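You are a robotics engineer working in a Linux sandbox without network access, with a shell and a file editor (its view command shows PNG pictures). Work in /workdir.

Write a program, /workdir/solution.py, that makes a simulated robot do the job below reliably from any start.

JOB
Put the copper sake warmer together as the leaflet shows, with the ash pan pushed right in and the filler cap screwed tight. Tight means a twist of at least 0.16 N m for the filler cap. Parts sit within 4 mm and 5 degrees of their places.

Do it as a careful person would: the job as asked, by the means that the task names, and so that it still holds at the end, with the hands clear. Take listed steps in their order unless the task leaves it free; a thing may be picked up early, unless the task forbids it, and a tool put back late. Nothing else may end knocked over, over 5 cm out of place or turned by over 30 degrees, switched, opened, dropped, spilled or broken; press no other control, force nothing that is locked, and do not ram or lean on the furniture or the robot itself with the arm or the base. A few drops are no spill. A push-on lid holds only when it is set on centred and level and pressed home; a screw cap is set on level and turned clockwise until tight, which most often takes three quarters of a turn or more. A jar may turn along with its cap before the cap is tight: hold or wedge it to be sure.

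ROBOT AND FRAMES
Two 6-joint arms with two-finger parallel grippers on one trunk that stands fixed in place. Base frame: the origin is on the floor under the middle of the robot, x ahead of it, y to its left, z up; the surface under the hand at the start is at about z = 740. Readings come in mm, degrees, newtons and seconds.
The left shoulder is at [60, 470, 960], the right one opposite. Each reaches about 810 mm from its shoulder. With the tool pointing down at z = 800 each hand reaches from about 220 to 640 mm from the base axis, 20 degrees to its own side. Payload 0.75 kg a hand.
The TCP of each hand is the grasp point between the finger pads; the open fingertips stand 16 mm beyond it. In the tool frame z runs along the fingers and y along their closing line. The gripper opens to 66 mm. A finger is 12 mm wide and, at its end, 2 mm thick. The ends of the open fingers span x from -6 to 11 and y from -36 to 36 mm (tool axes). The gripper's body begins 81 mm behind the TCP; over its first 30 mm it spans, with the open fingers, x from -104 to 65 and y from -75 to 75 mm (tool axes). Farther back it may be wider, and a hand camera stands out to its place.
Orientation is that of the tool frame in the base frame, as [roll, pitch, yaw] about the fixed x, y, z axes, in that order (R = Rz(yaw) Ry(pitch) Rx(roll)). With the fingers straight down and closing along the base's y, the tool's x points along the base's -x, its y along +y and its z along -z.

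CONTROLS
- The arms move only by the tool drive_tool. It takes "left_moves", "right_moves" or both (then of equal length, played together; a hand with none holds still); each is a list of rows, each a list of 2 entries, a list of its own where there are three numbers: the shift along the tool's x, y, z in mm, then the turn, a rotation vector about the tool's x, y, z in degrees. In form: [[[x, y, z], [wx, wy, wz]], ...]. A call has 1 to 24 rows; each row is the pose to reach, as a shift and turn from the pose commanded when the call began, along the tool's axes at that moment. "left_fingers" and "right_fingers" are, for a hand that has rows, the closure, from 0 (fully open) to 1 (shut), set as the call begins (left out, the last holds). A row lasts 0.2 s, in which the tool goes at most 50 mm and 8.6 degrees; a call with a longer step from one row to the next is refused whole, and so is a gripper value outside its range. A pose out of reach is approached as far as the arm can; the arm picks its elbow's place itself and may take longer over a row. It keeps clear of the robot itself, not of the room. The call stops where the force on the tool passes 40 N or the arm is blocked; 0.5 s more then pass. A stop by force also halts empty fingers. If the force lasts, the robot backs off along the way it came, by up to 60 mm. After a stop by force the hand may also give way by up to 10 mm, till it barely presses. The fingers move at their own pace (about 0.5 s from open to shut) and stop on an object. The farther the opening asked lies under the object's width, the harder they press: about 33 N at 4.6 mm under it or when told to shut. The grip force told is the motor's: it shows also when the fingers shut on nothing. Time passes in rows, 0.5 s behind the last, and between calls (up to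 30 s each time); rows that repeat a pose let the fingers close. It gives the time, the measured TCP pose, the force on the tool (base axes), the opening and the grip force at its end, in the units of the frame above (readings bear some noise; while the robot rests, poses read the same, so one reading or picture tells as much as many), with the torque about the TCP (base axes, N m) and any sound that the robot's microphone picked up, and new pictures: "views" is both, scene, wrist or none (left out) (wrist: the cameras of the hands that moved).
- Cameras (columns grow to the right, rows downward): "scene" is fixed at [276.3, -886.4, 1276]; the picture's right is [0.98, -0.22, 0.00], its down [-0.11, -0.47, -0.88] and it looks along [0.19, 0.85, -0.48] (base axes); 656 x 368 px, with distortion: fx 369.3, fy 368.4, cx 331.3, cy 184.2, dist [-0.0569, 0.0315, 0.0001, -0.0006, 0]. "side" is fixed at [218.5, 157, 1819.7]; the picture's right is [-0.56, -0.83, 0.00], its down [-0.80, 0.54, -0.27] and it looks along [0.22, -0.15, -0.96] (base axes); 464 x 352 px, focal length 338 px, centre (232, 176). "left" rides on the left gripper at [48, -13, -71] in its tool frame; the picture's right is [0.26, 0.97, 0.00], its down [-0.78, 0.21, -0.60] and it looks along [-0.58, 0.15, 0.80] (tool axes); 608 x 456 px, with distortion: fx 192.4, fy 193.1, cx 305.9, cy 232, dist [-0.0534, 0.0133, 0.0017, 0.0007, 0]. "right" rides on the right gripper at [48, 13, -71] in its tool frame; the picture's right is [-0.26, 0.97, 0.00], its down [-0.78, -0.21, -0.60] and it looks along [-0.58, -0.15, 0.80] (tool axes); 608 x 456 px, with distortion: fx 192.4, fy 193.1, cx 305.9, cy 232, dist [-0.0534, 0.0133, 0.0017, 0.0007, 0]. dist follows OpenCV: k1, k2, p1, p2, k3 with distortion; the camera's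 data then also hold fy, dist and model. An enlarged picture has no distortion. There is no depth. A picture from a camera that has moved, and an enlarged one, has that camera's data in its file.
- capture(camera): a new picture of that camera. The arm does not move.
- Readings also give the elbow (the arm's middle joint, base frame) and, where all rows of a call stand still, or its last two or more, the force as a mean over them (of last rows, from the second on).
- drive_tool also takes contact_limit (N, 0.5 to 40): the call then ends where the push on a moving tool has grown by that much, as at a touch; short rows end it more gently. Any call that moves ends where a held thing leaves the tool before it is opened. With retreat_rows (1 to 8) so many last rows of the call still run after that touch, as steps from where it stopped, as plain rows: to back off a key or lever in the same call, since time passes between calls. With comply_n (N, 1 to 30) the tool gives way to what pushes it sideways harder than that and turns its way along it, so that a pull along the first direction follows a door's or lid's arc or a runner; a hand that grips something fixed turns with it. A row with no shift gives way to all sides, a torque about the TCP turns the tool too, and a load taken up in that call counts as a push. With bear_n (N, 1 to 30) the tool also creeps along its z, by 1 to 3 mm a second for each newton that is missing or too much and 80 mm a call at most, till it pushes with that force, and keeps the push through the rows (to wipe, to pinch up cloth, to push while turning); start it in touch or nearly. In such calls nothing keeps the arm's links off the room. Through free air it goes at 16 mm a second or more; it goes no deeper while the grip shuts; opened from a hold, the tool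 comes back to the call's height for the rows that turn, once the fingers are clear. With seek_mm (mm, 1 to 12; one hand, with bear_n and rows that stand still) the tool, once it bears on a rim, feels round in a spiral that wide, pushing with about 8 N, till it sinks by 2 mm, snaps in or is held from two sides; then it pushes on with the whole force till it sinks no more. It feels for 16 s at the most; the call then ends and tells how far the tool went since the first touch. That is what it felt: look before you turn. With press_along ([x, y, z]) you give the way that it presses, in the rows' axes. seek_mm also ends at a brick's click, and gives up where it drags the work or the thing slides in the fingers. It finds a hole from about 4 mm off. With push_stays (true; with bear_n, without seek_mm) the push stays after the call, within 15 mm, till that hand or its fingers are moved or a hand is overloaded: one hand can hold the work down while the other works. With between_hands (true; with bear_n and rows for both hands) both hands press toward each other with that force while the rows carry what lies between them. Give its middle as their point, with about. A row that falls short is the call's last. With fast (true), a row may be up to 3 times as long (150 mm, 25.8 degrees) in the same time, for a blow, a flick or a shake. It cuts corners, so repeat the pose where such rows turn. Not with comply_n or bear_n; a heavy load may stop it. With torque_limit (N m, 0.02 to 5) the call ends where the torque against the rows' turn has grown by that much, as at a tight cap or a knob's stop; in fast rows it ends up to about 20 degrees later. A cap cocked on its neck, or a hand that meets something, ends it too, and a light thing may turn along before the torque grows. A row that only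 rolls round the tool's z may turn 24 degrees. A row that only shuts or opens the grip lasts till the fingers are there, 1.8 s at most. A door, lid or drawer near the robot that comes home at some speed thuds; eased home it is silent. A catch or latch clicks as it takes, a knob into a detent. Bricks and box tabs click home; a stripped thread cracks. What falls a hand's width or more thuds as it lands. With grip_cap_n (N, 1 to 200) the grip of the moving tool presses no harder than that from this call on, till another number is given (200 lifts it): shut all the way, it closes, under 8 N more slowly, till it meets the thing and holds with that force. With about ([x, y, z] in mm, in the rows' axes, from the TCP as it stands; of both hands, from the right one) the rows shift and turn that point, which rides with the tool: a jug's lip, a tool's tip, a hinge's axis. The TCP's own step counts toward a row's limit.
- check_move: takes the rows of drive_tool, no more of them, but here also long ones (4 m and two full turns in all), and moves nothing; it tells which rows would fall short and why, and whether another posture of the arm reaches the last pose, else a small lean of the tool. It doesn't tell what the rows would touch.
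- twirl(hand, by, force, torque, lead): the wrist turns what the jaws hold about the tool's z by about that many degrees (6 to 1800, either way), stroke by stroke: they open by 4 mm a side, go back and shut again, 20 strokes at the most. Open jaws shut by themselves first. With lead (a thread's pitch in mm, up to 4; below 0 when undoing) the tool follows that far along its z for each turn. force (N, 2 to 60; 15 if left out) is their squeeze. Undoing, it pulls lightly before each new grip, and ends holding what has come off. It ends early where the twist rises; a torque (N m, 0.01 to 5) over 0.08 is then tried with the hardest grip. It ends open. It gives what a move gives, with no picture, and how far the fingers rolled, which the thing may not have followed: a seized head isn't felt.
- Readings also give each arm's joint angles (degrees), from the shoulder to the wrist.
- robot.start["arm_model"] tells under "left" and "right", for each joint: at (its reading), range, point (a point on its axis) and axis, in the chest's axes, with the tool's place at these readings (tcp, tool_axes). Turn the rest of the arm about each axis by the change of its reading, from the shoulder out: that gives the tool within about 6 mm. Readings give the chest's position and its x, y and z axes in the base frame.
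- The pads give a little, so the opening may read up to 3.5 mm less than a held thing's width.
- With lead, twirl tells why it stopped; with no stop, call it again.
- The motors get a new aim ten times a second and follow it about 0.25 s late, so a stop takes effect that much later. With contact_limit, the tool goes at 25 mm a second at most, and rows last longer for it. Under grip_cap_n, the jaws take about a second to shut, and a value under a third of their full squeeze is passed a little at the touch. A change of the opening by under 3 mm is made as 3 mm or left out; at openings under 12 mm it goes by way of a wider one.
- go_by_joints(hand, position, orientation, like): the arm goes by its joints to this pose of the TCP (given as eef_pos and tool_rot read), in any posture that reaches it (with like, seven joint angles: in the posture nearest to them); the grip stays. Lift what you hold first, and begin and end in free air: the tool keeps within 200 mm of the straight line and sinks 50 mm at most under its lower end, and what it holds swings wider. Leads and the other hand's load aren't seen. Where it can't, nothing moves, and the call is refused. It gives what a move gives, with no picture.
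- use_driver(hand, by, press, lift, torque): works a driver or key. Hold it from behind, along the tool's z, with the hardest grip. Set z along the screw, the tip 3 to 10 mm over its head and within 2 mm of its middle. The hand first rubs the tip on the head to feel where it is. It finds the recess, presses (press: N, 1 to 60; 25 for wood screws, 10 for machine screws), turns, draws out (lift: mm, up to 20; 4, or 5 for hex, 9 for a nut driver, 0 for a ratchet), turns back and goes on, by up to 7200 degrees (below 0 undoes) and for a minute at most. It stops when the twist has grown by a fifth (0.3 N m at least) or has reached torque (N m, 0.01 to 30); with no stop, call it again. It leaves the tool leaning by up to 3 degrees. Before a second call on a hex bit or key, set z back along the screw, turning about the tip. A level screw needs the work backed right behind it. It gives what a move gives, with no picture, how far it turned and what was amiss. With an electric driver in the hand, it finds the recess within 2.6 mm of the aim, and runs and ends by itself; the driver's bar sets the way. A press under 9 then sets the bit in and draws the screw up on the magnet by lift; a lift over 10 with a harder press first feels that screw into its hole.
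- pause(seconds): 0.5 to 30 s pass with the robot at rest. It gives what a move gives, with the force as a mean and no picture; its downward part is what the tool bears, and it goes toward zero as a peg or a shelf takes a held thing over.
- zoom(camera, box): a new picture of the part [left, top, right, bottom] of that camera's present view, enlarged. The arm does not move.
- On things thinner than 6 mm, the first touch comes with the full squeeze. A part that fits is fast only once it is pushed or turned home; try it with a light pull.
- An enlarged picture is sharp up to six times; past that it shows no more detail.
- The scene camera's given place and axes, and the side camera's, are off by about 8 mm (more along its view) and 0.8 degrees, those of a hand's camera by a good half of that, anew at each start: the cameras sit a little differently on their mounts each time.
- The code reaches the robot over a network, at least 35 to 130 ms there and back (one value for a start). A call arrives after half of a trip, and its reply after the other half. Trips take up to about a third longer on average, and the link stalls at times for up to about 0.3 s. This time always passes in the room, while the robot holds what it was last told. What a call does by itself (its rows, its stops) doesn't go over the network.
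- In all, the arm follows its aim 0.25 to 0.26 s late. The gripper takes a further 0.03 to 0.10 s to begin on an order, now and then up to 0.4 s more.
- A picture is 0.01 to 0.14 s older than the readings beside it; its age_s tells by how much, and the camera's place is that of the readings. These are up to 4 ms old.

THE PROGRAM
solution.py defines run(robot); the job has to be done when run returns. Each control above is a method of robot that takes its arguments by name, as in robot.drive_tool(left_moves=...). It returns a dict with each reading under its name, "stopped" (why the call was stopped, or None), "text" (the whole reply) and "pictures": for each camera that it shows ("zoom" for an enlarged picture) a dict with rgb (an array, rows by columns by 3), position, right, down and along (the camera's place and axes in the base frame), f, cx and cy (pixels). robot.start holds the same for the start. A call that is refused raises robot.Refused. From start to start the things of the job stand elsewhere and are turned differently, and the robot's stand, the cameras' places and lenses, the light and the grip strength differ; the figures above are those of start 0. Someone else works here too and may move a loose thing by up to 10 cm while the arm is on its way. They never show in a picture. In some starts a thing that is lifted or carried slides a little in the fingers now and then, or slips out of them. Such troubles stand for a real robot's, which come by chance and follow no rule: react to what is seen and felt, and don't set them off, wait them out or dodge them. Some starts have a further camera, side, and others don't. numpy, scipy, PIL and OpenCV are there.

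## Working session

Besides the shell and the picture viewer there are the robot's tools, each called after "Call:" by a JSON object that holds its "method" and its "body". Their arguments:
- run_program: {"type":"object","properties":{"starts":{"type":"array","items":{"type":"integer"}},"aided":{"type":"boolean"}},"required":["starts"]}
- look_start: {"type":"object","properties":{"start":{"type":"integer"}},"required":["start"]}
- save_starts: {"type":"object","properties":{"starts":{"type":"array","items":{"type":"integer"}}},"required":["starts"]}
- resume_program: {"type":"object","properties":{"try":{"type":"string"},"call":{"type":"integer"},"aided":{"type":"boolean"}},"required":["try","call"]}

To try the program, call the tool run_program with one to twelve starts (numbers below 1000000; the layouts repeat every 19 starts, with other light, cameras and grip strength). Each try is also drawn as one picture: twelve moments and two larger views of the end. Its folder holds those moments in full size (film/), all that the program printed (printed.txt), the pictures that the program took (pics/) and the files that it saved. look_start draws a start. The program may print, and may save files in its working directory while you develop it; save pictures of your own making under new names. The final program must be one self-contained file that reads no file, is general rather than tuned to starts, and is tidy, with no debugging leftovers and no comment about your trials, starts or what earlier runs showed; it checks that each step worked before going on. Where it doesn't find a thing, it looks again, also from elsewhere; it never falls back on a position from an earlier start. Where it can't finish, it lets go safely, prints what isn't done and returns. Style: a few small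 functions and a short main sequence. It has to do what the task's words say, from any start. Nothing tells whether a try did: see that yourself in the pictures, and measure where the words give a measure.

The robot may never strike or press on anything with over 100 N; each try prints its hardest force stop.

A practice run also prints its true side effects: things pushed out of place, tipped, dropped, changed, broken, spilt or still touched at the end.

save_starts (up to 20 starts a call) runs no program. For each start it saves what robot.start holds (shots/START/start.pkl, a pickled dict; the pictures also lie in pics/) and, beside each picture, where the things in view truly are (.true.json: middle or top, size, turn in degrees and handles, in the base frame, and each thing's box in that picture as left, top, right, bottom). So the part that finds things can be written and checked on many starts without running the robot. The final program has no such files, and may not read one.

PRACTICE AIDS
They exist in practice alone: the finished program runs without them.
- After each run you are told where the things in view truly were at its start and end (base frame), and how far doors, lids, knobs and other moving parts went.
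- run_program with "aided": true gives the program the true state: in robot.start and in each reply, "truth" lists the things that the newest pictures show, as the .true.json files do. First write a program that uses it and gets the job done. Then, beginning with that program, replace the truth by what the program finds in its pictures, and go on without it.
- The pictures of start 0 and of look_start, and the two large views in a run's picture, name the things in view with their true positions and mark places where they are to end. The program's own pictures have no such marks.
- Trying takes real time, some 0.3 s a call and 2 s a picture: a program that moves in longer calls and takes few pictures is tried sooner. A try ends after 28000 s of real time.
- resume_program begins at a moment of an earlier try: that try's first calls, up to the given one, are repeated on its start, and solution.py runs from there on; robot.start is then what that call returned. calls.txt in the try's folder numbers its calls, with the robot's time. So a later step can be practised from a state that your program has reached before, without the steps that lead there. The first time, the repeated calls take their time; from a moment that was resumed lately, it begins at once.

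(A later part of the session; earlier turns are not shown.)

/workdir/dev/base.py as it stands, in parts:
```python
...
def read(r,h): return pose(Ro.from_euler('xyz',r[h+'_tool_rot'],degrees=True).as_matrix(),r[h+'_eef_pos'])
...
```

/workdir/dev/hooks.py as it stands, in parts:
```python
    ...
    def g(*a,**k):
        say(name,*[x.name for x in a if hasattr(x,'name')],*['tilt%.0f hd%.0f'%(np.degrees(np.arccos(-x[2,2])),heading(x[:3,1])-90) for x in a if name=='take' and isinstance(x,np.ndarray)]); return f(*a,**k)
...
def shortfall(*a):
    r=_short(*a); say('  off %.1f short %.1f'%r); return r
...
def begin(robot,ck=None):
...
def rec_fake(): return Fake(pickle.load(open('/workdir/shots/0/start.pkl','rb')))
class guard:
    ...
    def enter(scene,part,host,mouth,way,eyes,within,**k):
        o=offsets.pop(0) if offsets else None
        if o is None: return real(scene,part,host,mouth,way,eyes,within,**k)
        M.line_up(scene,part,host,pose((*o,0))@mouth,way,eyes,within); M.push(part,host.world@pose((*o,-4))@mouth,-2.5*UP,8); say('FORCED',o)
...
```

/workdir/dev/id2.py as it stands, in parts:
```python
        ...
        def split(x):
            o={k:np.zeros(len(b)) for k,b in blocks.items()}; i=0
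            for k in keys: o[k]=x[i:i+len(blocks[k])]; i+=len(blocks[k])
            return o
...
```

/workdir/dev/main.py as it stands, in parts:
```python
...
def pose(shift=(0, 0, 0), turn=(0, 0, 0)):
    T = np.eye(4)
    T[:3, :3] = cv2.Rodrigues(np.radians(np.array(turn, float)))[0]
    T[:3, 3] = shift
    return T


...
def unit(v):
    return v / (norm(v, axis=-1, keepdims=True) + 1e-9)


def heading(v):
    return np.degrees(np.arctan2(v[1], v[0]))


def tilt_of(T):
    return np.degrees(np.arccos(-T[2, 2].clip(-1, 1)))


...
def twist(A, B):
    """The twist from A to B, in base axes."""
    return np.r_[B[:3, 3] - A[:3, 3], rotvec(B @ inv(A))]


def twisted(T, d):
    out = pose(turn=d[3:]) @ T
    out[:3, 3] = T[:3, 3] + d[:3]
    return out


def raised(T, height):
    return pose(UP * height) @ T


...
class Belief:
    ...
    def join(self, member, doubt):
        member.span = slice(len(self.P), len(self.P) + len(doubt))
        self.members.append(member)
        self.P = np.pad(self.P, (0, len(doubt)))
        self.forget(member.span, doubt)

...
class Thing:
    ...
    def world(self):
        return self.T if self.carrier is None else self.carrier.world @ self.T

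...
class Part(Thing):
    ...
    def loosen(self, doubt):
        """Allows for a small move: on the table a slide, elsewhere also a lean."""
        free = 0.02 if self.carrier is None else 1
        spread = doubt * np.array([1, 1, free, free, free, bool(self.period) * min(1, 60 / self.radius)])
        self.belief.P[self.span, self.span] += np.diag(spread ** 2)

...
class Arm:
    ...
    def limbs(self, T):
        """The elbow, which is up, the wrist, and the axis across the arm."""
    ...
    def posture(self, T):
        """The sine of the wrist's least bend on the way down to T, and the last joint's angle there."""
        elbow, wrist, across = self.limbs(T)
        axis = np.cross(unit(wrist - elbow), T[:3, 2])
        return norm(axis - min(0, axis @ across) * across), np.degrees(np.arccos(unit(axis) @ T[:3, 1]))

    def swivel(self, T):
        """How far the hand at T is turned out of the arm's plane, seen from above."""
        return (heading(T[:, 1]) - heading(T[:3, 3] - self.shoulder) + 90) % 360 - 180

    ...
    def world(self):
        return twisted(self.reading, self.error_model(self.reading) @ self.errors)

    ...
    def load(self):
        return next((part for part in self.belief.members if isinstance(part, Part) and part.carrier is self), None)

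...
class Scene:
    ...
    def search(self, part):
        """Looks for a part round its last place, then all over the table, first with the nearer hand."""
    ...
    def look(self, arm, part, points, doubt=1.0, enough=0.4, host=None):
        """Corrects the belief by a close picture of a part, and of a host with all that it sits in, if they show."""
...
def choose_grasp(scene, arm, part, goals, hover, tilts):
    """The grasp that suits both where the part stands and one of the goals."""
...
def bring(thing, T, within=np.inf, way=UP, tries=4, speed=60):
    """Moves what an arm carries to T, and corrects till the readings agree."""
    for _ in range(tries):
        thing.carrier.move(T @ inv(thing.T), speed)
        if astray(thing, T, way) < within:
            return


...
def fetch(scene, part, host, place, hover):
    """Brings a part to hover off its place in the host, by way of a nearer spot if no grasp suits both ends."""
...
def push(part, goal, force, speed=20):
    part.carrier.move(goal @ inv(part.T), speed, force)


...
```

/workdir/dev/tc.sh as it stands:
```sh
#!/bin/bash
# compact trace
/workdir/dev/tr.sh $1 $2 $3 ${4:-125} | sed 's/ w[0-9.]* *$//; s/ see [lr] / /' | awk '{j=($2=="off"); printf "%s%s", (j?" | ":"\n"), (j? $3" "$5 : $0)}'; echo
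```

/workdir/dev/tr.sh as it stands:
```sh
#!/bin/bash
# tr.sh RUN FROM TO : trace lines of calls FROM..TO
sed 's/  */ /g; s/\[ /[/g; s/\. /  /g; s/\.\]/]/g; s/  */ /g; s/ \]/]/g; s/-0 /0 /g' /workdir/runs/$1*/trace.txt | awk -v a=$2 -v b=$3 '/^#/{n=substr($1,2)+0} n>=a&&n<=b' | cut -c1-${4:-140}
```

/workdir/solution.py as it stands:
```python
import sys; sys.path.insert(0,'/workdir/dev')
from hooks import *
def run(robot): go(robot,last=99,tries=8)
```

```bash
cd /workdir; grep -E "SETBACK|take |set_aside|STOP|SHORT|DONE|discover grill|SOUND" runs/091_start92/trace.txt | sed 's/  */ /g; s/\[ /[/g; s/\. / /g; s/\.\]/]/g' | cut -c1-170 | head -50
```

```text
#27 discover grill 0.65 True [651 169] [(0.69, 0, 652, 170), (0.31, 0, 694, 582), (0.27, 0, 356, 528), (0.27, 0, 344, 528)]
#27 DONE finding the parts
#27 set_aside ash pan
#28 take left ash pan tilt5 hd90
#48 set_aside beaker lid
#50 take right beaker lid tilt15 hd60
#69 set_aside beaker lid
#69 take right beaker lid tilt15 hd45
#89 set_aside filler cap
#89 take right filler cap tilt15 hd60
#109 set_aside grill
#112 take left grill tilt45 hd-185
#122 mv l [0 0 60] miss [-0.9 1.1 -0.4 -0 -0.1 0 ] F [-2 2 1] w0.0 STOP ow 7 (left hand): the held thing left the tool; the commanded pose is now the measured one 
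#122 SETBACK the grill is not where it was
#132 discover grill 0.75 False [732 -26] [(0.34, 0, 694, 140), (0.22, 0, 474, 318), (0.19, 0, 610, 314), (0.16, 0, 742, -128)]
#144 discover grill 0.62 True [737 137] [(0.62, 3, 734, 138), (0.56, 3, 732, 140), (0.56, 3, 730, 130), (0.36, 1, 782, -280)]
#144 set_aside grill
#144 take left grill tilt45 hd-90
#166 take right body tilt25 hd90
#184 set_aside ash pan
#186 take left ash pan tilt5 hd90
#199 mv l [0 0 97] miss [-0.3 -1.1 1.2 -0.5 0.1 -0.6] F [-2 1 -1] w0.0 STOP ow 6 (left hand): the held thing left the tool; the commanded pose is now the measured one 
#199 SETBACK the ash pan is not where it was
#208 set_aside ash pan
#208 take left ash pan tilt0 hd90
#227 take left body tilt25 hd90
#245 DONE the body
#245 take left ash pan tilt25 hd90
#291 take right body tilt38 hd-192
#343 DONE the ash pan
#346 take left fire pot tilt25 hd-15
#382 DONE the fire pot
#382 take left briquette tilt20 hd-30
#414 DONE the briquette
#414 take left grill tilt40 hd-180
#419 mv l [24 139 -1] miss [-19.2 -101 -0.3 -16.8 12.5 34.4] F [6 -1 4] w66.0 SHORT joint 6 at its end 
#419 SETBACK the left arm does not get through
#422 take left grill tilt25 hd-180
#426 mv l [55 153 -9] miss [-30 -90 6.1 -10.5 6 32.5] F [-9 0 -2] w66.0 SHORT joint 6 at its end 
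#426 SETBACK the left arm does not get through
#429 take left grill tilt35 hd-180
#433 mv l [54 153 -11] miss [-31.5 -94.1 6.6 -13.6 7.6 33 ] F [-9 0 -1] w66.0 SHORT joint 6 at its end 
#433 SETBACK the left arm does not get through
#436 take left grill tilt40 hd-180
#440 mv l [54 151 -11] miss [-33.1 -96.4 4.5 -15.2 8.7 33.9] F [-8 0 -1] w66.0 SHORT joint 6 at its end 
#440 SETBACK the left arm does not get through
#443 take left grill tilt40 hd-180
#447 mv l [53 152 -10] miss [-31.9 -99.3 5.2 -15.5 8.8 33.6] F [-6 -0 0] w66.0 SHORT joint 6 at its end 
#447 SETBACK the left arm does not get through
#450 take left grill tilt40 hd-180
```

```bash
cd /workdir; grep -E "SETBACK|take |set_aside|STOP|SHORT|DONE|discover (grill|ash)|SOUND" runs/091_start95/trace.txt | sed 's/  */ /g; s/\[ /[/g; s/\. / /g; s/\.\]/]/g' | cut -c1-150 | head -32
```

```text
#27 discover ash pan 0.65 True [408 157] [(0.6, 0, 408, 156), (0.44, 0, 460, 152), (0.42, 0, 456, 130), (0.18, 0, 440, -20)]
#27 discover grill 0.65 True [594 177] [(0.66, 0, 596, 178), (0.3, 0, 688, 576), (0.29, 0, 720, -296), (0.18, 0, 428, -30)]
#27 DONE finding the parts
#27 set_aside ash pan
#28 take left ash pan tilt5 hd90
#41 mv l [-25 165 -1] miss [0.9 -15.9 1.1 -0.9 -0.2 -1.8] F [-2 1 -2] w0.0 STOP ow 7 (left hand): the held thing left the tool; the commanded pose is 
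#41 SETBACK the ash pan is not where it was
#50 discover ash pan 0.75 True [425 325] [(0.65, 0, 422, 322), (0.65, 0, 420, 304), (0.65, 0, 410, 304), (0.51, 0, 430, 376)]
#50 set_aside grill
#50 take left grill tilt15 hd-90
#60 mv l [0 0 60] miss [0.2 0.1 0 0 0.1 0.2] F [-16 6 -2] w0.0 STOP ow 8 (left hand): the held thing left the tool; the commanded pose is now the meas
#60 SETBACK the grill is not where it was
#70 discover grill 0.75 True [596 201] [(0.68, 0, 598, 200), (0.51, 0, 598, 228), (0.26, 0, 606, 306), (0.24, 0, 542, 226)]
#70 set_aside beaker lid
#71 take right beaker lid tilt20 hd45
#92 set_aside beaker lid
#92 take right beaker lid tilt10 hd45
#113 set_aside filler cap
#113 take right filler cap tilt25 hd45
#133 take right body tilt20 hd-180
#150 DONE the body
#150 set_aside ash pan
#150 SETBACK the ash pan is out of reach
#158 discover ash pan 0.75 True [425 325] [(0.63, 0, 422, 322), (0.5, 0, 430, 376), (0.49, 0, 414, 354), (0.31, 0, 460, 330)]
#158 set_aside ash pan
#158 SETBACK the ash pan is out of reach
#164 discover ash pan 0.75 True [425 325] [(0.62, 0, 422, 322), (0.62, 0, 420, 304), (0.49, 0, 430, 376), (0.49, 0, 416, 356)]
#164 set_aside ash pan
#164 SETBACK the ash pan is out of reach
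#170 discover ash pan 0.75 True [425 325] [(0.63, 0, 422, 322), (0.63, 0, 412, 304), (0.5, 0, 430, 376), (0.49, 0, 416, 356)]
#170 set_aside ash pan
#170 SETBACK the ash pan is out of reach
```

```bash
cd /workdir/dev; cat > _t.py <<'E'
import os; os.chdir('/tmp')
import sys; sys.path.insert(0,'/workdir/dev')
from hooks import *
np.set_printoptions(suppress=True)
F=rec_fake(); print(np.round(F.start['arm_model']['left']['range']))
F.Refused=KeyError; F.start={}
S0,_=pickle.load(open('/workdir/runs/091_start92/ck_5.pkl','rb')); S=S0; g=S.grill; a=S.left
print(g.fallen,g.world[:3,3].round(),heading(g.world[:,0]).round(), 'hand',a.world[:3,3].round(),a.swivel(a.world).round(),a.wrist,a.roll)
turns=[t@g.stances[g.back].frame@inv(g.frame) for t in TURNS]
e,(h,t,G)=M.choose_grasp(S,a,g,[g.world@t for t in turns],25*UP,g.tilts)
T=g.world@t@G; print(e,h.heading,tilt_of(T).round(),T[:3,2].round(2),'swivel',a.swivel(T).round(),[np.round(a.posture(raised(T,z)),2).tolist() for z in (0,100,200,250)])
A=raised(a.world,980-a.world[2,3]); B=raised(T,980-T[2,3]); w=twist(A,B); print(w.round())
for s in np.linspace(0,1,9):
    X=twisted(A,w*s); el,wr,ac=a.limbs(X); ax=np.cross(unit(wr-el),X[:3,2]); print('%.2f swivel %.0f'%(s,a.swivel(X)),np.round(a.posture(X),2),'sin %.2f across %.2f'%(norm(ax),ax@ac))
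E
python3 _t.py; cd ..; dev/tc.sh 091_start92 414 426 130
```

```text
[[-175.  175.]
 [-104.   70.]
 [   0.    0.]
 [   2.  178.]
 [-175.  175.]
 [-105.  126.]
 [-175.  175.]]
3 [602. 480. 740.] -30.0 hand [501.  82. 951.] -2.0 4.4 -1.2
-11.376746457455624 0 40.0 [ 0.56 -0.32 -0.77] swivel 149.0 [[0.42, 70.44], [0.51, 96.6], [0.66, 116.16], [0.75, 123.29]]
[  94.  403.    0.   68.  -51. -145.]
0.00 swivel -2 [0.93 2.26] sin 0.93 across 0.93
0.12 swivel -25 [ 0.91 25.42] sin 0.91 across 0.91
0.25 swivel -50 [ 0.87 48.75] sin 0.87 across 0.86
0.38 swivel -77 [ 0.81 73.08] sin 0.81 across 0.80
0.50 swivel -105 [ 0.73 99.82] sin 0.73 across 0.73
0.62 swivel -134 [  0.65 130.94] sin 0.65 across 0.65
0.75 swivel -162 [  0.6  167.55] sin 0.60 across 0.58
0.88 swivel 173 [  0.62 153.89] sin 0.62 across 0.55
1.00 swivel 149 [  0.7  119.89] sin 0.70 across 0.57

#414 body 0.86 n134 [0.1 0.2 0.3 0.1 0 0]
#414 fire pot 0.82 n54 [-0.1 0 0.1 -0.1 0 0]
#414 briquette 0.87 n79 [-0.4 0 -0.2 0.2 0 0] | 0.4 -0.2
#414 LEFT briquette [-0.4 0 -0.2 0.2 0 -0]
#414 DONE the briquette
#414 CHECKPOINT 5
#414 seat grill body
#414 turn_up grill
#414 take left grill tilt40 hd-180
#415 grip 66 -> 66.0
#416 mv l [0 0 27] miss [0.5 0 1 -0.2 -0.2 -0.1] F [4 -4 -5]
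#417 mv l [24 138 -0] miss [-1.5 1.8 2.1 -0.1 0 0.3] F [13 -8 0]
#418 mv l [26 137 -2] miss [0.5 -1.1 0.7 -0.6 -0.1 -0.2] F [13 -3 -0]
#419 mv l [24 139 -1] miss [-19.2 -101 -0.3 -16.8 12.5 34.4] F [6 -1 4] w66.0 SHORT joint 6 at its end 
#419 SETBACK the left arm does not get through
#419 recover
#421 mv l [-137 -354 -2] miss [0.5 -2.2 -8.2 1.1 -0.2 0.1] F [-9 14 -5]
#422 body 0.83 n522 [0.3 0 0 -0.2 -0.1 0.1]
#422 draw_near
#422 seat grill body
#422 turn_up grill
#422 take left grill tilt25 hd-180
#423 grip 66 -> 66.0
#424 mv l [55 150 -11] miss [-0.3 2.8 0.6 -0.2 0.5 0] F [11 -10 2]
#425 mv l [56 147 -11] miss [0.4 -2.5 -2 -0.4 0.2 0.1] F [-1 0 4]
#426 mv l [55 153 -9] miss [-30 -90 6.1 -10.5 6 32.5] F [-9 0 -2] w66.0 SHORT joint 6 at its end 
#426 SETBACK the left arm does not get through
#426 recover
```

```bash
cd /workdir; ls runs/091_start95/ov | tr '\n' ' ' | tail -c 300; ls runs/091_start95/film; dev/tc.sh 091_start95 38 42 130
```

```text
jpg 083.jpg 087.jpg 092.jpg 097.jpg 099.jpg 104.jpg 108.jpg 113.jpg 118.jpg 120.jpg 124.jpg 128.jpg 133.jpg 138.jpg 140.jpg 150.jpg 154.jpg 156.jpg 158.jpg 160.jpg 162.jpg 164.jpg 166.jpg 168.jpg 170.jpg 172.jpg 174.jpg 176.jpg 178.jpg 180.jpg 182.jpg 184.jpg 186.jpg 188.jpg 190.jpg 192.jpg 194.jpg 00_0s.png
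01_19s.png
02_44s.png
03_83s.png
04_101s.png
05_126s.png
06_162s.png
07_192s.png
08_231s.png
09_273s.png
10_342s.png
11_388s.png

#38 mv l [0 0 60] miss [-0.7 1.5 -2.5 0.3 0 0.1] F [1 -1 -10]
#39 ash pan 0.85 n117 [-0.2 -0.5 0.4 0.2 0 0.1]
#39 carry ash pan
#40 mv l [0 0 100] miss [0.2 0.4 1.5 0.1 -0.1 -0.2] F [2 -1 -8]
#41 mv l [-25 165 -1] miss [0.9 -15.9 1.1 -0.9 -0.2 -1.8] F [-2 1 -2] w0.0 STOP ow 7 (left hand): the held thing left the tool; th
#41 SETBACK the ash pan is not where it was
#41 recover
#42 mv l [0 0 0] miss [0 0 0 0 0 0] F [-2 2 -2]
```

View /workdir/runs/091_start95/ov/160.jpg

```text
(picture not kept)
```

```bash
cd /workdir; for s in 87 88 89 91; do echo == $s; n=$(grep -m1 "SETBACK the beaker binds" runs/091_start$s/trace.txt | grep -o '^#[0-9]*' | tr -d '#'); dev/tc.sh 091_start$s $((n-9)) $((n-1)) 110 | grep -v "fingers\|body 0"; done
```

```text
== 87

#461 mv r [1 -1 -3] miss [0.4 -0.1 -2.7 -0.4 0.1 -0] F [-8 -8 -4]
#462 beaker 0.69 n222 [0 -0.1 0 0 0 0]
#462 bath cover 0.69 n43 [-0.1 0.1 0 0.1 0 0] | 1.4 0.2
#463 mv r [0 1 2] miss [1.1 -0.7 -2.4 -0.3 0.3 -0] F [7 7 -5]
#464 beaker 0.70 n222 [0 0 0 0 0 -0]
#464 bath cover 0.71 n47 [0.1 0.1 0 0.1 0 -0] | 1.8 0.2
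#465 mv r [-1 1 2] miss [1.1 -1 1 0.2 -0.2 0] F [16 17 1]
#466 beaker 0.71 n221 [0 0 0 0 0 0]
#466 bath cover 0.76 n62 [0.1 0.1 0.1 0 -0.1 -0] | 1.4 3.7
#467 mv r [-1 1 -8] miss [0.9 -0.8 0.8 0.3 -0.2 -0.3] F [3 3 7] w47.4 f3 
#468 beaker 0.67 n192 [-2.7 -0.7 -0.5 -0.3 1.8 0]
#468 bath cover 0.71 n50 [-0.2 -0.2 -0.2 0 0 -0.1] | 3.1 -3.4
#469 mv r [-1 1 -22] miss [2.2 1.4 21.7 1.8 -1.7 -0.3] F [10 10 9] w47.4 f1  | 7.4 21.9
== 88

#531 mv r [0 1 2] miss [0.7 1.1 2.2 0.3 -0.2 -0.1] F [10 10 -3]
#532 beaker 0.77 n213 [0.1 0 0 0 0 -0]
#532 bath cover 0.79 n134 [0 0 0.1 0 0 -0] | 1.6 4.9
#533 mv r [0 -1 -2] miss [-0.9 0.3 -0.8 0.1 0.2 0] F [1 2 4]
#534 beaker 0.75 n213 [0.1 0 0 0 0 -0]
#534 bath cover 0.77 n115 [0 0 0.1 0 0 0] | 1.7 1.7
#535 mv r [1 0 1] miss [0.5 1.3 -0.2 0.1 0.1 -0.1] F [-13 -11 -6]
#536 beaker 0.75 n213 [0 0 0 0 0 0]
#536 bath cover 0.79 n129 [0 0.1 0 0 0.1 0] | 1.2 2.2
#537 mv r [0 -1 -6] miss [-1.4 -1.2 -2.7 -0.4 0.1 0] F [12 13 3] w46.0 f3 
#538 beaker 0.80 n181 [0.3 0.4 0.1 0.2 -0.3 0]
#538 bath cover 0.77 n108 [0.5 0 0 0.1 0.1 0] | 2.4 -6.2
#539 mv r [2 1 -19] miss [2.6 3.5 17.6 1.5 -1.5 -0.2] F [4 3 15] w46.0 f1  | 8.6 17.7
== 89

#501 beaker 0.71 n215 [-0.6 0.8 0.1 0.4 0.2 -0]
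#501 bath cover 0.86 n94 [0 -0.3 -0.1 0.3 0.1 -0]
#501 line_up beaker bath cover
#502 beaker 0.80 n155 [0 -0.1 0.3 -0.1 -0.2 -0]
#502 bath cover 0.88 n76 [-0.2 0.1 0.1 0.1 0 0] | 4.0 21.8
#503 mv r [-1 4 -13] miss [0.7 -1.5 -0.5 -0.6 0.1 0.1] F [18 18 0]
#504 beaker 0.76 n192 [0 0 0 0 0.1 0]
#504 bath cover 0.76 n66 [0.2 0 0 -0.1 0 0] | 2.6 7.9
#505 mv r [-1 1 -5] miss [0.2 0.5 -1.1 0.1 -0.3 0.1] F [17 19 0]
#506 beaker 0.73 n214 [0 0 0 0 0 0]
#506 bath cover 0.76 n65 [0 0 0.1 0 0 0] | 0.4 1.8
#507 mv r [0 0 -6] miss [-0.7 -0.5 -1.9 -0.2 0.3 -0.1] F [-7 -7 0] w46.3 f3 
#508 beaker 0.81 n181 [-0.3 0 0 -0.1 0.1 0]
#508 bath cover 0.77 n47 [-0.4 -0.1 -0.3 0 0 0] | 2.3 -6.1
#509 mv r [1 1 -20] miss [3.2 4.2 17.7 1.7 -1.2 0.2] F [8 8 14] w46.1 f1  | 9.5 17.9
== 91

#390 beaker 0.70 n214 [-0.3 0 -0.5 0.1 0.2 0]
#390 bath cover 0.72 n66 [-0.7 0.1 -0.2 0.1 0 0.1]
#390 line_up beaker bath cover
#391 beaker 0.81 n146 [0.1 0 0.2 0 -0.2 0]
#391 bath cover 0.83 n66 [0 0 0.1 0 0 0.1] | 4.0 24.6
#392 mv r [-4 2 -15] miss [0.3 -0.5 -6.1 -0.6 0.6 -0.1] F [13 16 0]
#393 beaker 0.76 n214 [0 -0.1 -0.1 0 0.1 -0]
#393 bath cover 0.79 n47 [-0.1 0 0 0 0 0] | 1.8 3.8
#394 mv r [-1 1 -1] miss [-1 0.4 -3.3 0 0 0.1] F [15 17 -1]
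#395 beaker 0.75 n187 [-0.1 0 -0.1 0 0.1 -0]
#395 bath cover 0.81 n40 [-0.1 -0.1 0 0 0 -0] | 0.8 -0.7
#396 mv r [1 0 -3] miss [-0.9 -0.5 -1.7 0 -0.1 0.1] F [-1 0 4] w46.7 f3 
#397 beaker 0.76 n184 [-0.6 -0.9 -0.3 -0.3 0.6 -0]
#397 bath cover 0.79 n39 [-0.5 -0.1 0 0 -0.2 0.1] | 0.9 -5.6
#398 mv r [0 0 -20] miss [4 5.1 17.3 1.9 -1.5 -0.4] F [7 8 12] w46.7 f1  | 11.2 17.6
```

```bash
cd /workdir; cat > dev/_b.py <<'E'
import re,glob,sys
num=lambda s:[float(x) for x in re.findall(r'-?\d+\.?\d*',s)]
for f in sorted(sum([glob.glob('/workdir/runs/%s*/trace.txt'%r) for r in sys.argv[1:]],[])):
    L=open(f).read().split('\n'); on=False; k=0; out=[]
    for i,l in enumerate(L):
        if ' seat ' in l: on='seat beaker bath' in l
        if 'DONE a beaker' in l: k+=1
        if 'take right beaker ' in l and 'lid' not in l: tk=l.split()[-2]
        if on and re.search(r' f3 ',l): e=(l,i)
        if on and re.search(r' f1 ',l) and e:
            a=num(re.search(r'miss (\[.*?\])',e[0]).group(1)); off=[x for x in L[e[1]:i] if ' off ' in x][-1]; o=num(off)[1:]
            b=num(re.search(r'miss (\[.*?\])',l).group(1)); F=num(re.search(r'F (\[.*?\])',l).group(1))
            out.append('%s%d %s off%.1f d%.1f z%.0f F%.0f'%('**' if b[2]>7 else '',k,tk,o[0],-o[1],b[2],F[2])); e=None
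    print(f.split('/')[-2][-2:],' | '.join(out))
E
python3 dev/_b.py 091 083 074 073
```

```text
57 0 tilt30 off1.9 d8.6 z4 F10
58 0 tilt35 off2.2 d6.4 z1 F5 | 1 tilt20 off1.5 d6.0 z2 F6
59 0 tilt30 off1.9 d8.9 z3 F5 | 1 tilt20 off2.7 d9.9 z3 F6
60 0 tilt30 off2.5 d10.9 z4 F7 | 1 tilt20 off2.1 d6.2 z3 F9
61 1 tilt20 off1.9 d8.2 z2 F7
62 0 tilt30 off2.5 d8.5 z4 F1 | 1 tilt20 off1.3 d6.5 z1 F7
63 
64 0 tilt30 off1.1 d3.6 z4 F9 | 1 tilt30 off1.0 d6.9 z2 F8
65 
66 0 tilt35 off2.9 d6.2 z4 F7 | 1 tilt25 off1.8 d7.8 z2 F5
67 
68 0 tilt30 off2.0 d9.5 z3 F6 | 1 tilt20 off1.8 d4.9 z2 F6
69 
70 
71 0 tilt30 off2.0 d7.4 z2 F4 | 1 tilt30 off1.9 d6.7 z2 F10
72 0 tilt30 off1.1 d8.2 z2 F1 | 1 tilt35 off1.6 d5.2 z2 F6
73 0 tilt30 off2.2 d5.3 z4 F7 | 1 tilt25 off2.0 d9.2 z2 F6
74 0 tilt25 off3.2 d6.8 z3 F6 | 1 tilt25 off2.1 d6.5 z2 F8
75 **0 tilt30 off3.0 d3.9 z57 F28
76 1 tilt15 off1.5 d7.3 z2 F9
81 
87 **0 tilt30 off3.1 d3.4 z22 F9 | 0 tilt30 off1.6 d7.5 z-2 F2 | 1 tilt25 off1.9 d11.1 z-3 F2
88 0 tilt35 off2.1 d6.0 z-1 F4 | **1 tilt25 off2.4 d6.2 z18 F15
89 **0 tilt30 off2.3 d6.1 z18 F14 | **0 tilt30 off2.2 d5.8 z18 F14
90 
91 **0 tilt30 off0.9 d5.6 z17 F12
92 
93 0 tilt25 off2.0 d6.1 z-3 F0 | 1 tilt25 off2.4 d10.2 z-2 F2
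94 0 tilt25 off2.8 d8.8 z-3 F4
95 
96 0 tilt35 off2.7 d7.7 z-3 F3 | 1 tilt25 off1.3 d6.6 z-0 F3
97 0 tilt30 off2.6 d11.3 z-2 F1 | 1 tilt20 off0.9 d6.2 z1 F2
98 
```

```bash
cd /workdir; sed -i "s/r' f3 '/r' f[23] '/" dev/_b.py; python3 dev/_b.py 091 074| sed 's/ off/ /g; s/tilt/t/g'; dev/tc.sh 091_start89 509 545 100 | grep -v "fingers\|body 0" | cut -c1-120 | head -48
```

```text
67 0 t35 1.3 d6.4 z2 F7 | 1 t40 1.5 d7.9 z2 F5
68 0 t30 2.0 d9.5 z3 F6 | 1 t20 1.8 d4.9 z2 F6
69 
70 0 t25 2.3 d5.5 z2 F8 | 1 t35 2.0 d9.4 z2 F7
71 0 t30 2.0 d7.4 z2 F4 | 1 t30 1.9 d6.7 z2 F10
72 0 t30 1.1 d8.2 z2 F1 | 1 t35 1.6 d5.2 z2 F6
73 0 t30 2.2 d5.3 z4 F7 | 1 t25 2.0 d9.2 z2 F6
74 0 t25 3.2 d6.8 z3 F6 | 1 t25 2.1 d6.5 z2 F8
75 **0 t30 3.0 d3.9 z57 F28
76 0 t25 1.8 d8.1 z3 F4 | 1 t15 1.5 d7.3 z2 F9
87 **0 t30 3.1 d3.4 z22 F9 | 0 t30 1.6 d7.5 z-2 F2 | 1 t25 1.9 d11.1 z-3 F2
88 0 t35 2.1 d6.0 z-1 F4 | **1 t25 2.4 d6.2 z18 F15 | **1 t25 1.9 d6.3 z17 F15 | **1 t25 1.5 d5.3 z17 F13 | 1 t25 0.8 d6.7 z-0 F4
89 **0 t30 2.3 d6.1 z18 F14 | **0 t30 2.2 d5.8 z18 F14 | **0 t30 2.1 d6.1 z18 F13 | 0 t30 2.1 d5.7 z2 F2 | 1 t35 1.8 d6.9 z-2 F2
90 0 t30 2.1 d9.0 z-0 F4 | 1 t30 2.3 d10.6 z-4 F3
91 **0 t30 0.9 d5.6 z17 F12 | 0 t25 1.0 d4.2 z0 F3 | 1 t35 1.6 d6.3 z-2 F2
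92 
93 0 t25 2.0 d6.1 z-3 F0 | 1 t25 2.4 d10.2 z-2 F2
94 0 t25 2.8 d8.8 z-3 F4 | 1 t20 1.5 d5.3 z1 F3
95 
96 0 t35 2.7 d7.7 z-3 F3 | 1 t25 1.3 d6.6 z-0 F3
97 0 t30 2.6 d11.3 z-2 F1 | 1 t20 0.9 d6.2 z1 F2
98 0 t35 1.3 d7.8 z-1 F2 | 1 t25 1.9 d11.3 z-3 F3

#509 mv r [1 1 -20] miss [3.2 4.2 17.7 1.7 -1.2 0.2] F [8 8 14] w46.1 f1  | 9.5 17.9
#510 mv r [-3 -4 33] miss [-0.8 0.2 -0.8 0.2 -0.1 0] F [-10 -11 -6]
#510 SETBACK the beaker binds
#510 recover
#511 mv r [-91 -234 21] miss [-1.7 -2.1 4.5 1.1 -0.3 0.1] F [10 7 -0]
#512 mv r [-90 -232 17] miss [-2.4 1.1 -0.2 0.9 -0.4 -0.1] F [5 -1 -1]
#513 mv l [55 -209 -15] miss [1.8 2.2 -1.9 0.7 0.1 0] F [-7 6 -4]
#514 mv l [53 -211 -13] miss [0.1 -1.2 -4.8 0.8 0.2 0.2] F [-11 13 -6]
#515 seat beaker bath cover
#515 carry beaker
#516 mv l [-53 210 17] miss [0.8 1.1 1.4 -0.9 -0.4 0] F [8 -7 2]
#517 mv l [-54 209 16] miss [0 0 1.8 -0.5 0 0.2] F [8 -1 3]
#518 mv r [94 234 -1] miss [2.1 -0.6 -3.5 -1.1 0.4 0.1] F [-9 -6 -5]
#519 mv r [92 234 3] miss [0.8 2 -5.7 -0.8 0.2 0] F [-16 -16 -9]
#520 mv r [-1 -2 -34] miss [1 -0.8 -3.1 -0.2 0.1 -0.2] F [18 20 3]
#521 beaker 0.67 n215 [-3.8 -1.4 -0.9 -0.6 2.8 0]
#521 bath cover 0.76 n86 [0.2 -0.1 0 0.1 0.1 -0.1]
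#521 line_up beaker bath cover
#522 beaker 0.73 n153 [-0.3 0.2 0.1 0.1 0 -0]
#522 bath cover 0.76 n72 [0 0 0 0 0 0] | 5.1 21.2
#523 mv r [-2 -1 -13] miss [1.2 -0.9 1 -0.1 0.1 -0.1] F [17 18 0]
#524 beaker 0.74 n184 [-0.1 0.1 0.1 0 0 -0]
#524 bath cover 0.80 n71 [-0.1 0 0.1 -0.1 0 0] | 1.8 9.6
#525 mv r [-1 1 -6] miss [0.9 -0.3 -0.1 0.2 -0.2 0] F [2 2 3]
#526 beaker 0.73 n215 [-0.1 0 0 0 0.1 -0]
#526 bath cover 0.80 n70 [0.2 -0.1 0 -0.1 0 0] | 0.9 3.7
#527 mv r [0 0 -8] miss [0.2 -1.4 -1.9 -0.2 0.3 -0] F [2 1 4] w46.1 f3 
#528 beaker 0.75 n182 [-0.1 0.8 0.2 0.3 -0.4 -0]
#528 bath cover 0.80 n47 [-0.4 -0.1 -0.2 0 0 0] | 2.2 -5.8
#529 mv r [1 2 -20] miss [1.3 4 17.5 1.7 -1.5 0.2] F [8 8 14] w46.1 f1  | 8.6 17.7
#530 mv r [-1 -4 33] miss [1.5 -1.9 3.2 -0.1 -0.1 -0.1] F [-14 -13 -7]
#530 SETBACK the beaker binds
#530 recover
#531 mv r [-92 -233 19] miss [-0.4 -1.9 -0.8 1 -0.3 -0] F [9 7 -1]
#532 mv r [-92 -231 20] miss [-1.1 2.1 0.8 0.9 -0.5 -0.1] F [9 0 1]
#533 mv l [54 -210 -15] miss [-0.8 0.3 -5.4 0.8 0.6 -0.2] F [-7 6 -4]
#534 mv l [55 -210 -10] miss [-1.6 -0.6 -2.1 0.5 -0.2 -0] F [-9 13 -5]
#535 seat beaker bath cover
#535 carry beaker
#536 mv l [-53 210 16] miss [1.3 0.7 3.3 -0.5 -0.1 -0.1] F [9 -5 1]
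#537 mv l [-54 209 13] miss [0.8 -0.4 -1.5 -0.8 -0.1 0.2] F [8 -1 2]
#538 mv r [93 233 -1] miss [0.6 -1.6 -5.7 -1.1 0.8 0.2] F [-7 -6 -5]
#539 mv r [92 235 4] miss [1 0.8 -2.8 -0.6 0 -0.2] F [-14 -15 -8]
#540 mv r [-1 -1 -36] miss [-1.2 -1 -2.6 -0.4 0.3 -0.1] F [17 18 2]
#541 beaker 0.67 n213 [-0.7 -0.5 -1.1 -0.2 0.8 -0]
#541 bath cover 0.82 n81 [0.4 0.1 0.1 0 0.1 -0]
#541 line_up beaker bath cover
```

View /workdir/runs/091_start89/ov/508.jpg

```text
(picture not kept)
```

```bash
cd /workdir; cat >> dev/hooks.py <<'E'
def go_probe(robot,ck,k,n):
    """practice only: how does a beaker get past the catch in its well"""
    S=begin(robot,ck); part=S.beakers[k]; host=S.cover; place=pose((*WELLS[k],-75.5)); depth=85.5
    with guard():
        place=M.fetch(S,part,host,place,(depth+25)*UP); out=heading(part.world[:3,3]-part.arm.shoulder)
        for i in range(n):
            S.look(part.arm,part,np.vstack([part.corners,host.corners]),host=host)
            M.enter(S,part,host,raised(place,depth),-UP,[part.arm],0.9); d=lambda:-M.shortfall(part,host,raised(place,depth),-UP)[1]
            log=['in %.1f'%d()]
            M.push(part,host.world@raised(place,depth-14),-2*UP,10); log.append('push %.1f'%d())
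            for a in np.roll([180,90,0,270],-i):
                if d()>10.5: break
                side=pose(turn=UP*(out+a))[:3,0]
                M.push(part,pose(2.5*side)@host.world@raised(place,depth-13),-2*UP+1.5*side,10); log.append('%d: %.1f'%(a,d()))
            print(*log); M.bring(part,host.world@raised(place,depth+25),speed=30); part.loosen(2)
E
grep -h "CHECKPOINT [78]\$" runs/091_start89/trace.txt runs/091_start88/trace.txt; printf "import sys; sys.path.insert(0,'/workdir/dev')\nfrom hooks import *\ndef run(robot): go_probe(robot,'/workdir/runs/091_start89/ck_7.pkl',0,14)\n" > solution.py
```

```text
#485 CHECKPOINT 7
#584 CHECKPOINT 8
#465 CHECKPOINT 7
#508 CHECKPOINT 8
```

Call:
{"method": "resume_program", "body": {"try": "091_start89", "call": 485}}

```text
start 89: the program ran to its end; ended at 1067 s after 223 calls; force stops 0; side effects: kd beaker0 is still touched; picture: runs/092_start89/film.png
truly, at the start (base frame, mm): copper warmer body middle [600.0, 62.0, 809.0], turned -99.0 degrees; ash pan middle [407.0, 211.0, 755.0], turned -106.0 degrees; iron fire pot middle [551.0, 380.0, 778.0], turned -80.0 degrees; charcoal briquette middle [458.0, 393.0, 763.0], turned -109.0 degrees; snack grill middle [671.0, 320.0, 772.0], turned 5.0 degrees; bath cover middle [391.0, -273.0, 757.0], turned -107.0 degrees; tin beaker middle [529.0, -249.0, 798.0], turned -103.0 degrees; beaker lid middle [371.0, 26.0, 754.0], turned -91.0 degrees; tin beaker middle [675.0, -197.0, 798.0], turned -88.0 degrees; beaker lid middle [372.0, -61.0, 754.0], turned -97.0 degrees; sake thermometer middle [629.0, 454.0, 786.0], turned -90.0 degrees; filler cap middle [429.0, 102.0, 749.0], turned -89.0 degrees
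truly, at the end (base frame, mm): copper warmer body middle [460.0, 1.0, 809.0], turned -111.0 degrees; ash pan middle [454.0, 110.0, 768.0], turned -111.0 degrees; iron fire pot middle [496.0, 93.0, 844.0], turned 53.0 degrees; charcoal briquette middle [497.0, 92.0, 875.0], turned -132.0 degrees; snack grill middle [496.0, 94.0, 882.0], turned -111.0 degrees; bath cover middle [452.0, -22.0, 876.0], turned -111.0 degrees; tin beaker middle [484.0, 0.0, 951.0], turned -95.0 degrees; beaker lid middle [280.0, -159.0, 754.0], turned -91.0 degrees; tin beaker middle [675.0, -197.0, 798.0], turned -88.0 degrees; beaker lid middle [257.0, -80.0, 754.0], turned -17.0 degrees; sake thermometer middle [629.0, 454.0, 786.0], turned -90.0 degrees; filler cap middle [579.0, -338.0, 749.0], turned -119.0 degrees; sake warmer leaflet middle [839.0, 70.0, 873.0], turned -88.0 degrees
in 5.7 push 15.6
in 6.2 push 5.9 90: 6.8 0: 14.5
in 5.8 push 5.8 0: 12.9
in 5.0 push 5.7 270: 15.0
in 5.8 push 6.3 180: 5.6 90: 14.1
in 5.3 push 6.7 90: 6.3 0: 9.7 270: 13.5
in 5.5 push 5.8 0: 17.6
in 5.5 push 6.5 270: 12.6
in 5.7 push 5.6 180: 5.1 90: 17.0
in 6.2 push 14.8
in 6.5 push 6.1 0: 15.7
in 5.7 push 6.5 270: 11.3
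in 5.7 push 5.7 180: 5.7 90: 5.5 0: 17.8
in 6.0 push 6.2 90: 6.0 0: 13.7
```

```bash
cd /workdir; f(){ sed 's/  */ /g; s/\[ /[/g; s/\. / /g; s/\.\]/]/g; s/miss.*F/F/; s/; the commanded.*//' | cut -c1-135; }; for s in 91 98; do echo == $s; grep -E "SETBACK|STOP|SHORT|discover (beaker 0|briq)| NO$|SOUND|turn_up|set_aside (beaker$|briq)|take .* (beaker|briquette) t" runs/091_start$s/trace.txt | grep -v "^#27 \|see . \(fingers\|body\|fire\|snack\)" | f | head -20; done; echo == 88; n=$(grep -m1 "SETBACK the thermometer" runs/091_start88/trace.txt | grep -o '^#[0-9]*' | tr -d '#'); dev/tc.sh 091_start88 $((n-24)) $n 110 | grep -v "fingers\|body 0" | grep -o "| .*" | tr '\n' ' '; dev/tc.sh 091_start88 $((n-6)) $n 110 | grep -v "fingers\|body 0"
```

```text
== 91
#278 take left briquette tilt20 hd-30
#374 take right beaker tilt30 hd0
#399 SETBACK the beaker binds
#407 SOUND heard: thud
#407 mv r [91 226 -0] F [5 0 3] w0.0 STOP w 3 (right hand): the held thing left the tool
#407 SETBACK the beaker is not where it was
#413 discover beaker 0.75 False [330 -294] [(0.25, 0, 398, -192), (0.2, 0, 330, -294), (0.18, 0, 412, -292), (0.17, 0, 332, -314)]
#425 discover beaker 0.62 True [667 201] [(0.71, 1, 674, 196), (0.56, 1, 362, -434), (0.54, 1, 362, -442), (0.38, 1, 370, -476)]
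#425 turn_up beaker
#425 set_aside beaker
#425 SETBACK the beaker is out of reach
#432 discover beaker 0.75 False [466 186] [(0.33, 0, 704, 108), (0.21, 0, 592, 304), (0.18, 0, 678, -50), (0.18, 0, 466, 186)]
#433 mv l [-129 -84 63] F [16 -9 2] w66.1 SHORT joint 3 at its end 
#433 SETBACK the left arm does not get through
#441 discover beaker 0.75 False [536 -96] [(0.33, 0, 614, -50), (0.33, 0, 576, -18), (0.33, 0, 546, 322), (0.33, 0, 536, -96)]
#453 discover beaker 0.62 False [354 16] [(0.43, 1, 760, 32), (0.41, 1, 388, 72), (0.39, 1, 792, 566), (0.35, 1, 380, 34)]
#461 discover beaker 0.75 False [426 -156] [(0.23, 0, 426, -156), (0.22, 0, 436, -176), (0.22, 0, 348, -150), (0.2, 0, 340, -128)]
#473 discover beaker 0.62 True [356 -445] [(0.57, 1, 362, -442), (0.57, 1, 354, -424), (0.33, 1, 724, 192), (0.33, 1, 708, 202)]
#473 turn_up beaker
#473 take right beaker tilt47 hd0
== 98
#296 take left briquette tilt15 hd-15
#307 mv l [0 0 60] F [2 -0 0] w0.0 STOP ow 7 (left hand): the held thing left the tool
#307 SETBACK the briquette is not where it was
#317 discover briquette 0.75 True [464 338] [(0.73, 0, 464, 338), (0.73, 0, 448, 336), (0.33, 0, 588, -20), (0.33, 0, 568, 18)]
#317 take left briquette tilt15 hd-15
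#327 mv l [0 0 60] F [4 -0 0] w0.0 STOP ow 7 (left hand): the held thing left the tool
#327 SETBACK the briquette is not where it was
#337 discover briquette 0.75 False [524 466] [(0.29, 0, 410, 350), (0.27, 0, 408, 132), (0.26, 0, 400, 320), (0.22, 0, 536, 460)]
#349 discover briquette 0.62 True [413 336] [(0.72, 1, 416, 336), (0.68, 1, 416, 336), (0.67, 1, 416, 346), (0.38, 1, 408, 306)]
#349 turn_up briquette
#349 take left briquette tilt40 hd0
#368 take left briquette tilt20 hd90
#468 take right beaker tilt35 hd30
#508 take right beaker tilt25 hd15
== 88
| 1.4 8.1 | 3.1 5.9 | 2.6 3.9 | 1.7 7.4 | 3.0 7.9 | 2.5 4.1 | 2.4 -1.5 | 4.2 6.9 | 1.1 7.5 | 1.0 7.7 | 2.7 8.4 
#712 mv l [-2 3 -10] miss [0.2 0.4 -1.1 0 0 0.2] F [8 -13 1]
#713 thermometer 0.85 n167 [0 0 0 0 0 -0]
#713 bath cover 0.77 n78 [0 -0.1 0 -0.1 0 0] | 1.1 7.5
#714 mv l [-1 0 -4] miss [0.2 0.3 4.9 0 -0.1 0.3] F [0 1 -2]
#715 thermometer 0.85 n163 [0 0 0 0 0 -0]
#715 bath cover 0.79 n78 [0 0 0 -0.1 0 -0] | 1.0 7.7
#716 mv l [-1 0 -5] miss [0.6 -1.1 5.4 -0.4 -0.3 -0.1] F [5 -8 2]
#717 thermometer 0.83 n160 [0 0 0 0 0 -0]
#717 bath cover 0.78 n91 [-0.1 0 0 -0.1 0 -0] | 2.7 8.4
#718 mv l [-1 1 -5] miss [-1.4 -0.3 -0.6 -0.2 0 -0.1] F [6 -10 2]
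#718 SETBACK the thermometer does not line up
#718 recover
```

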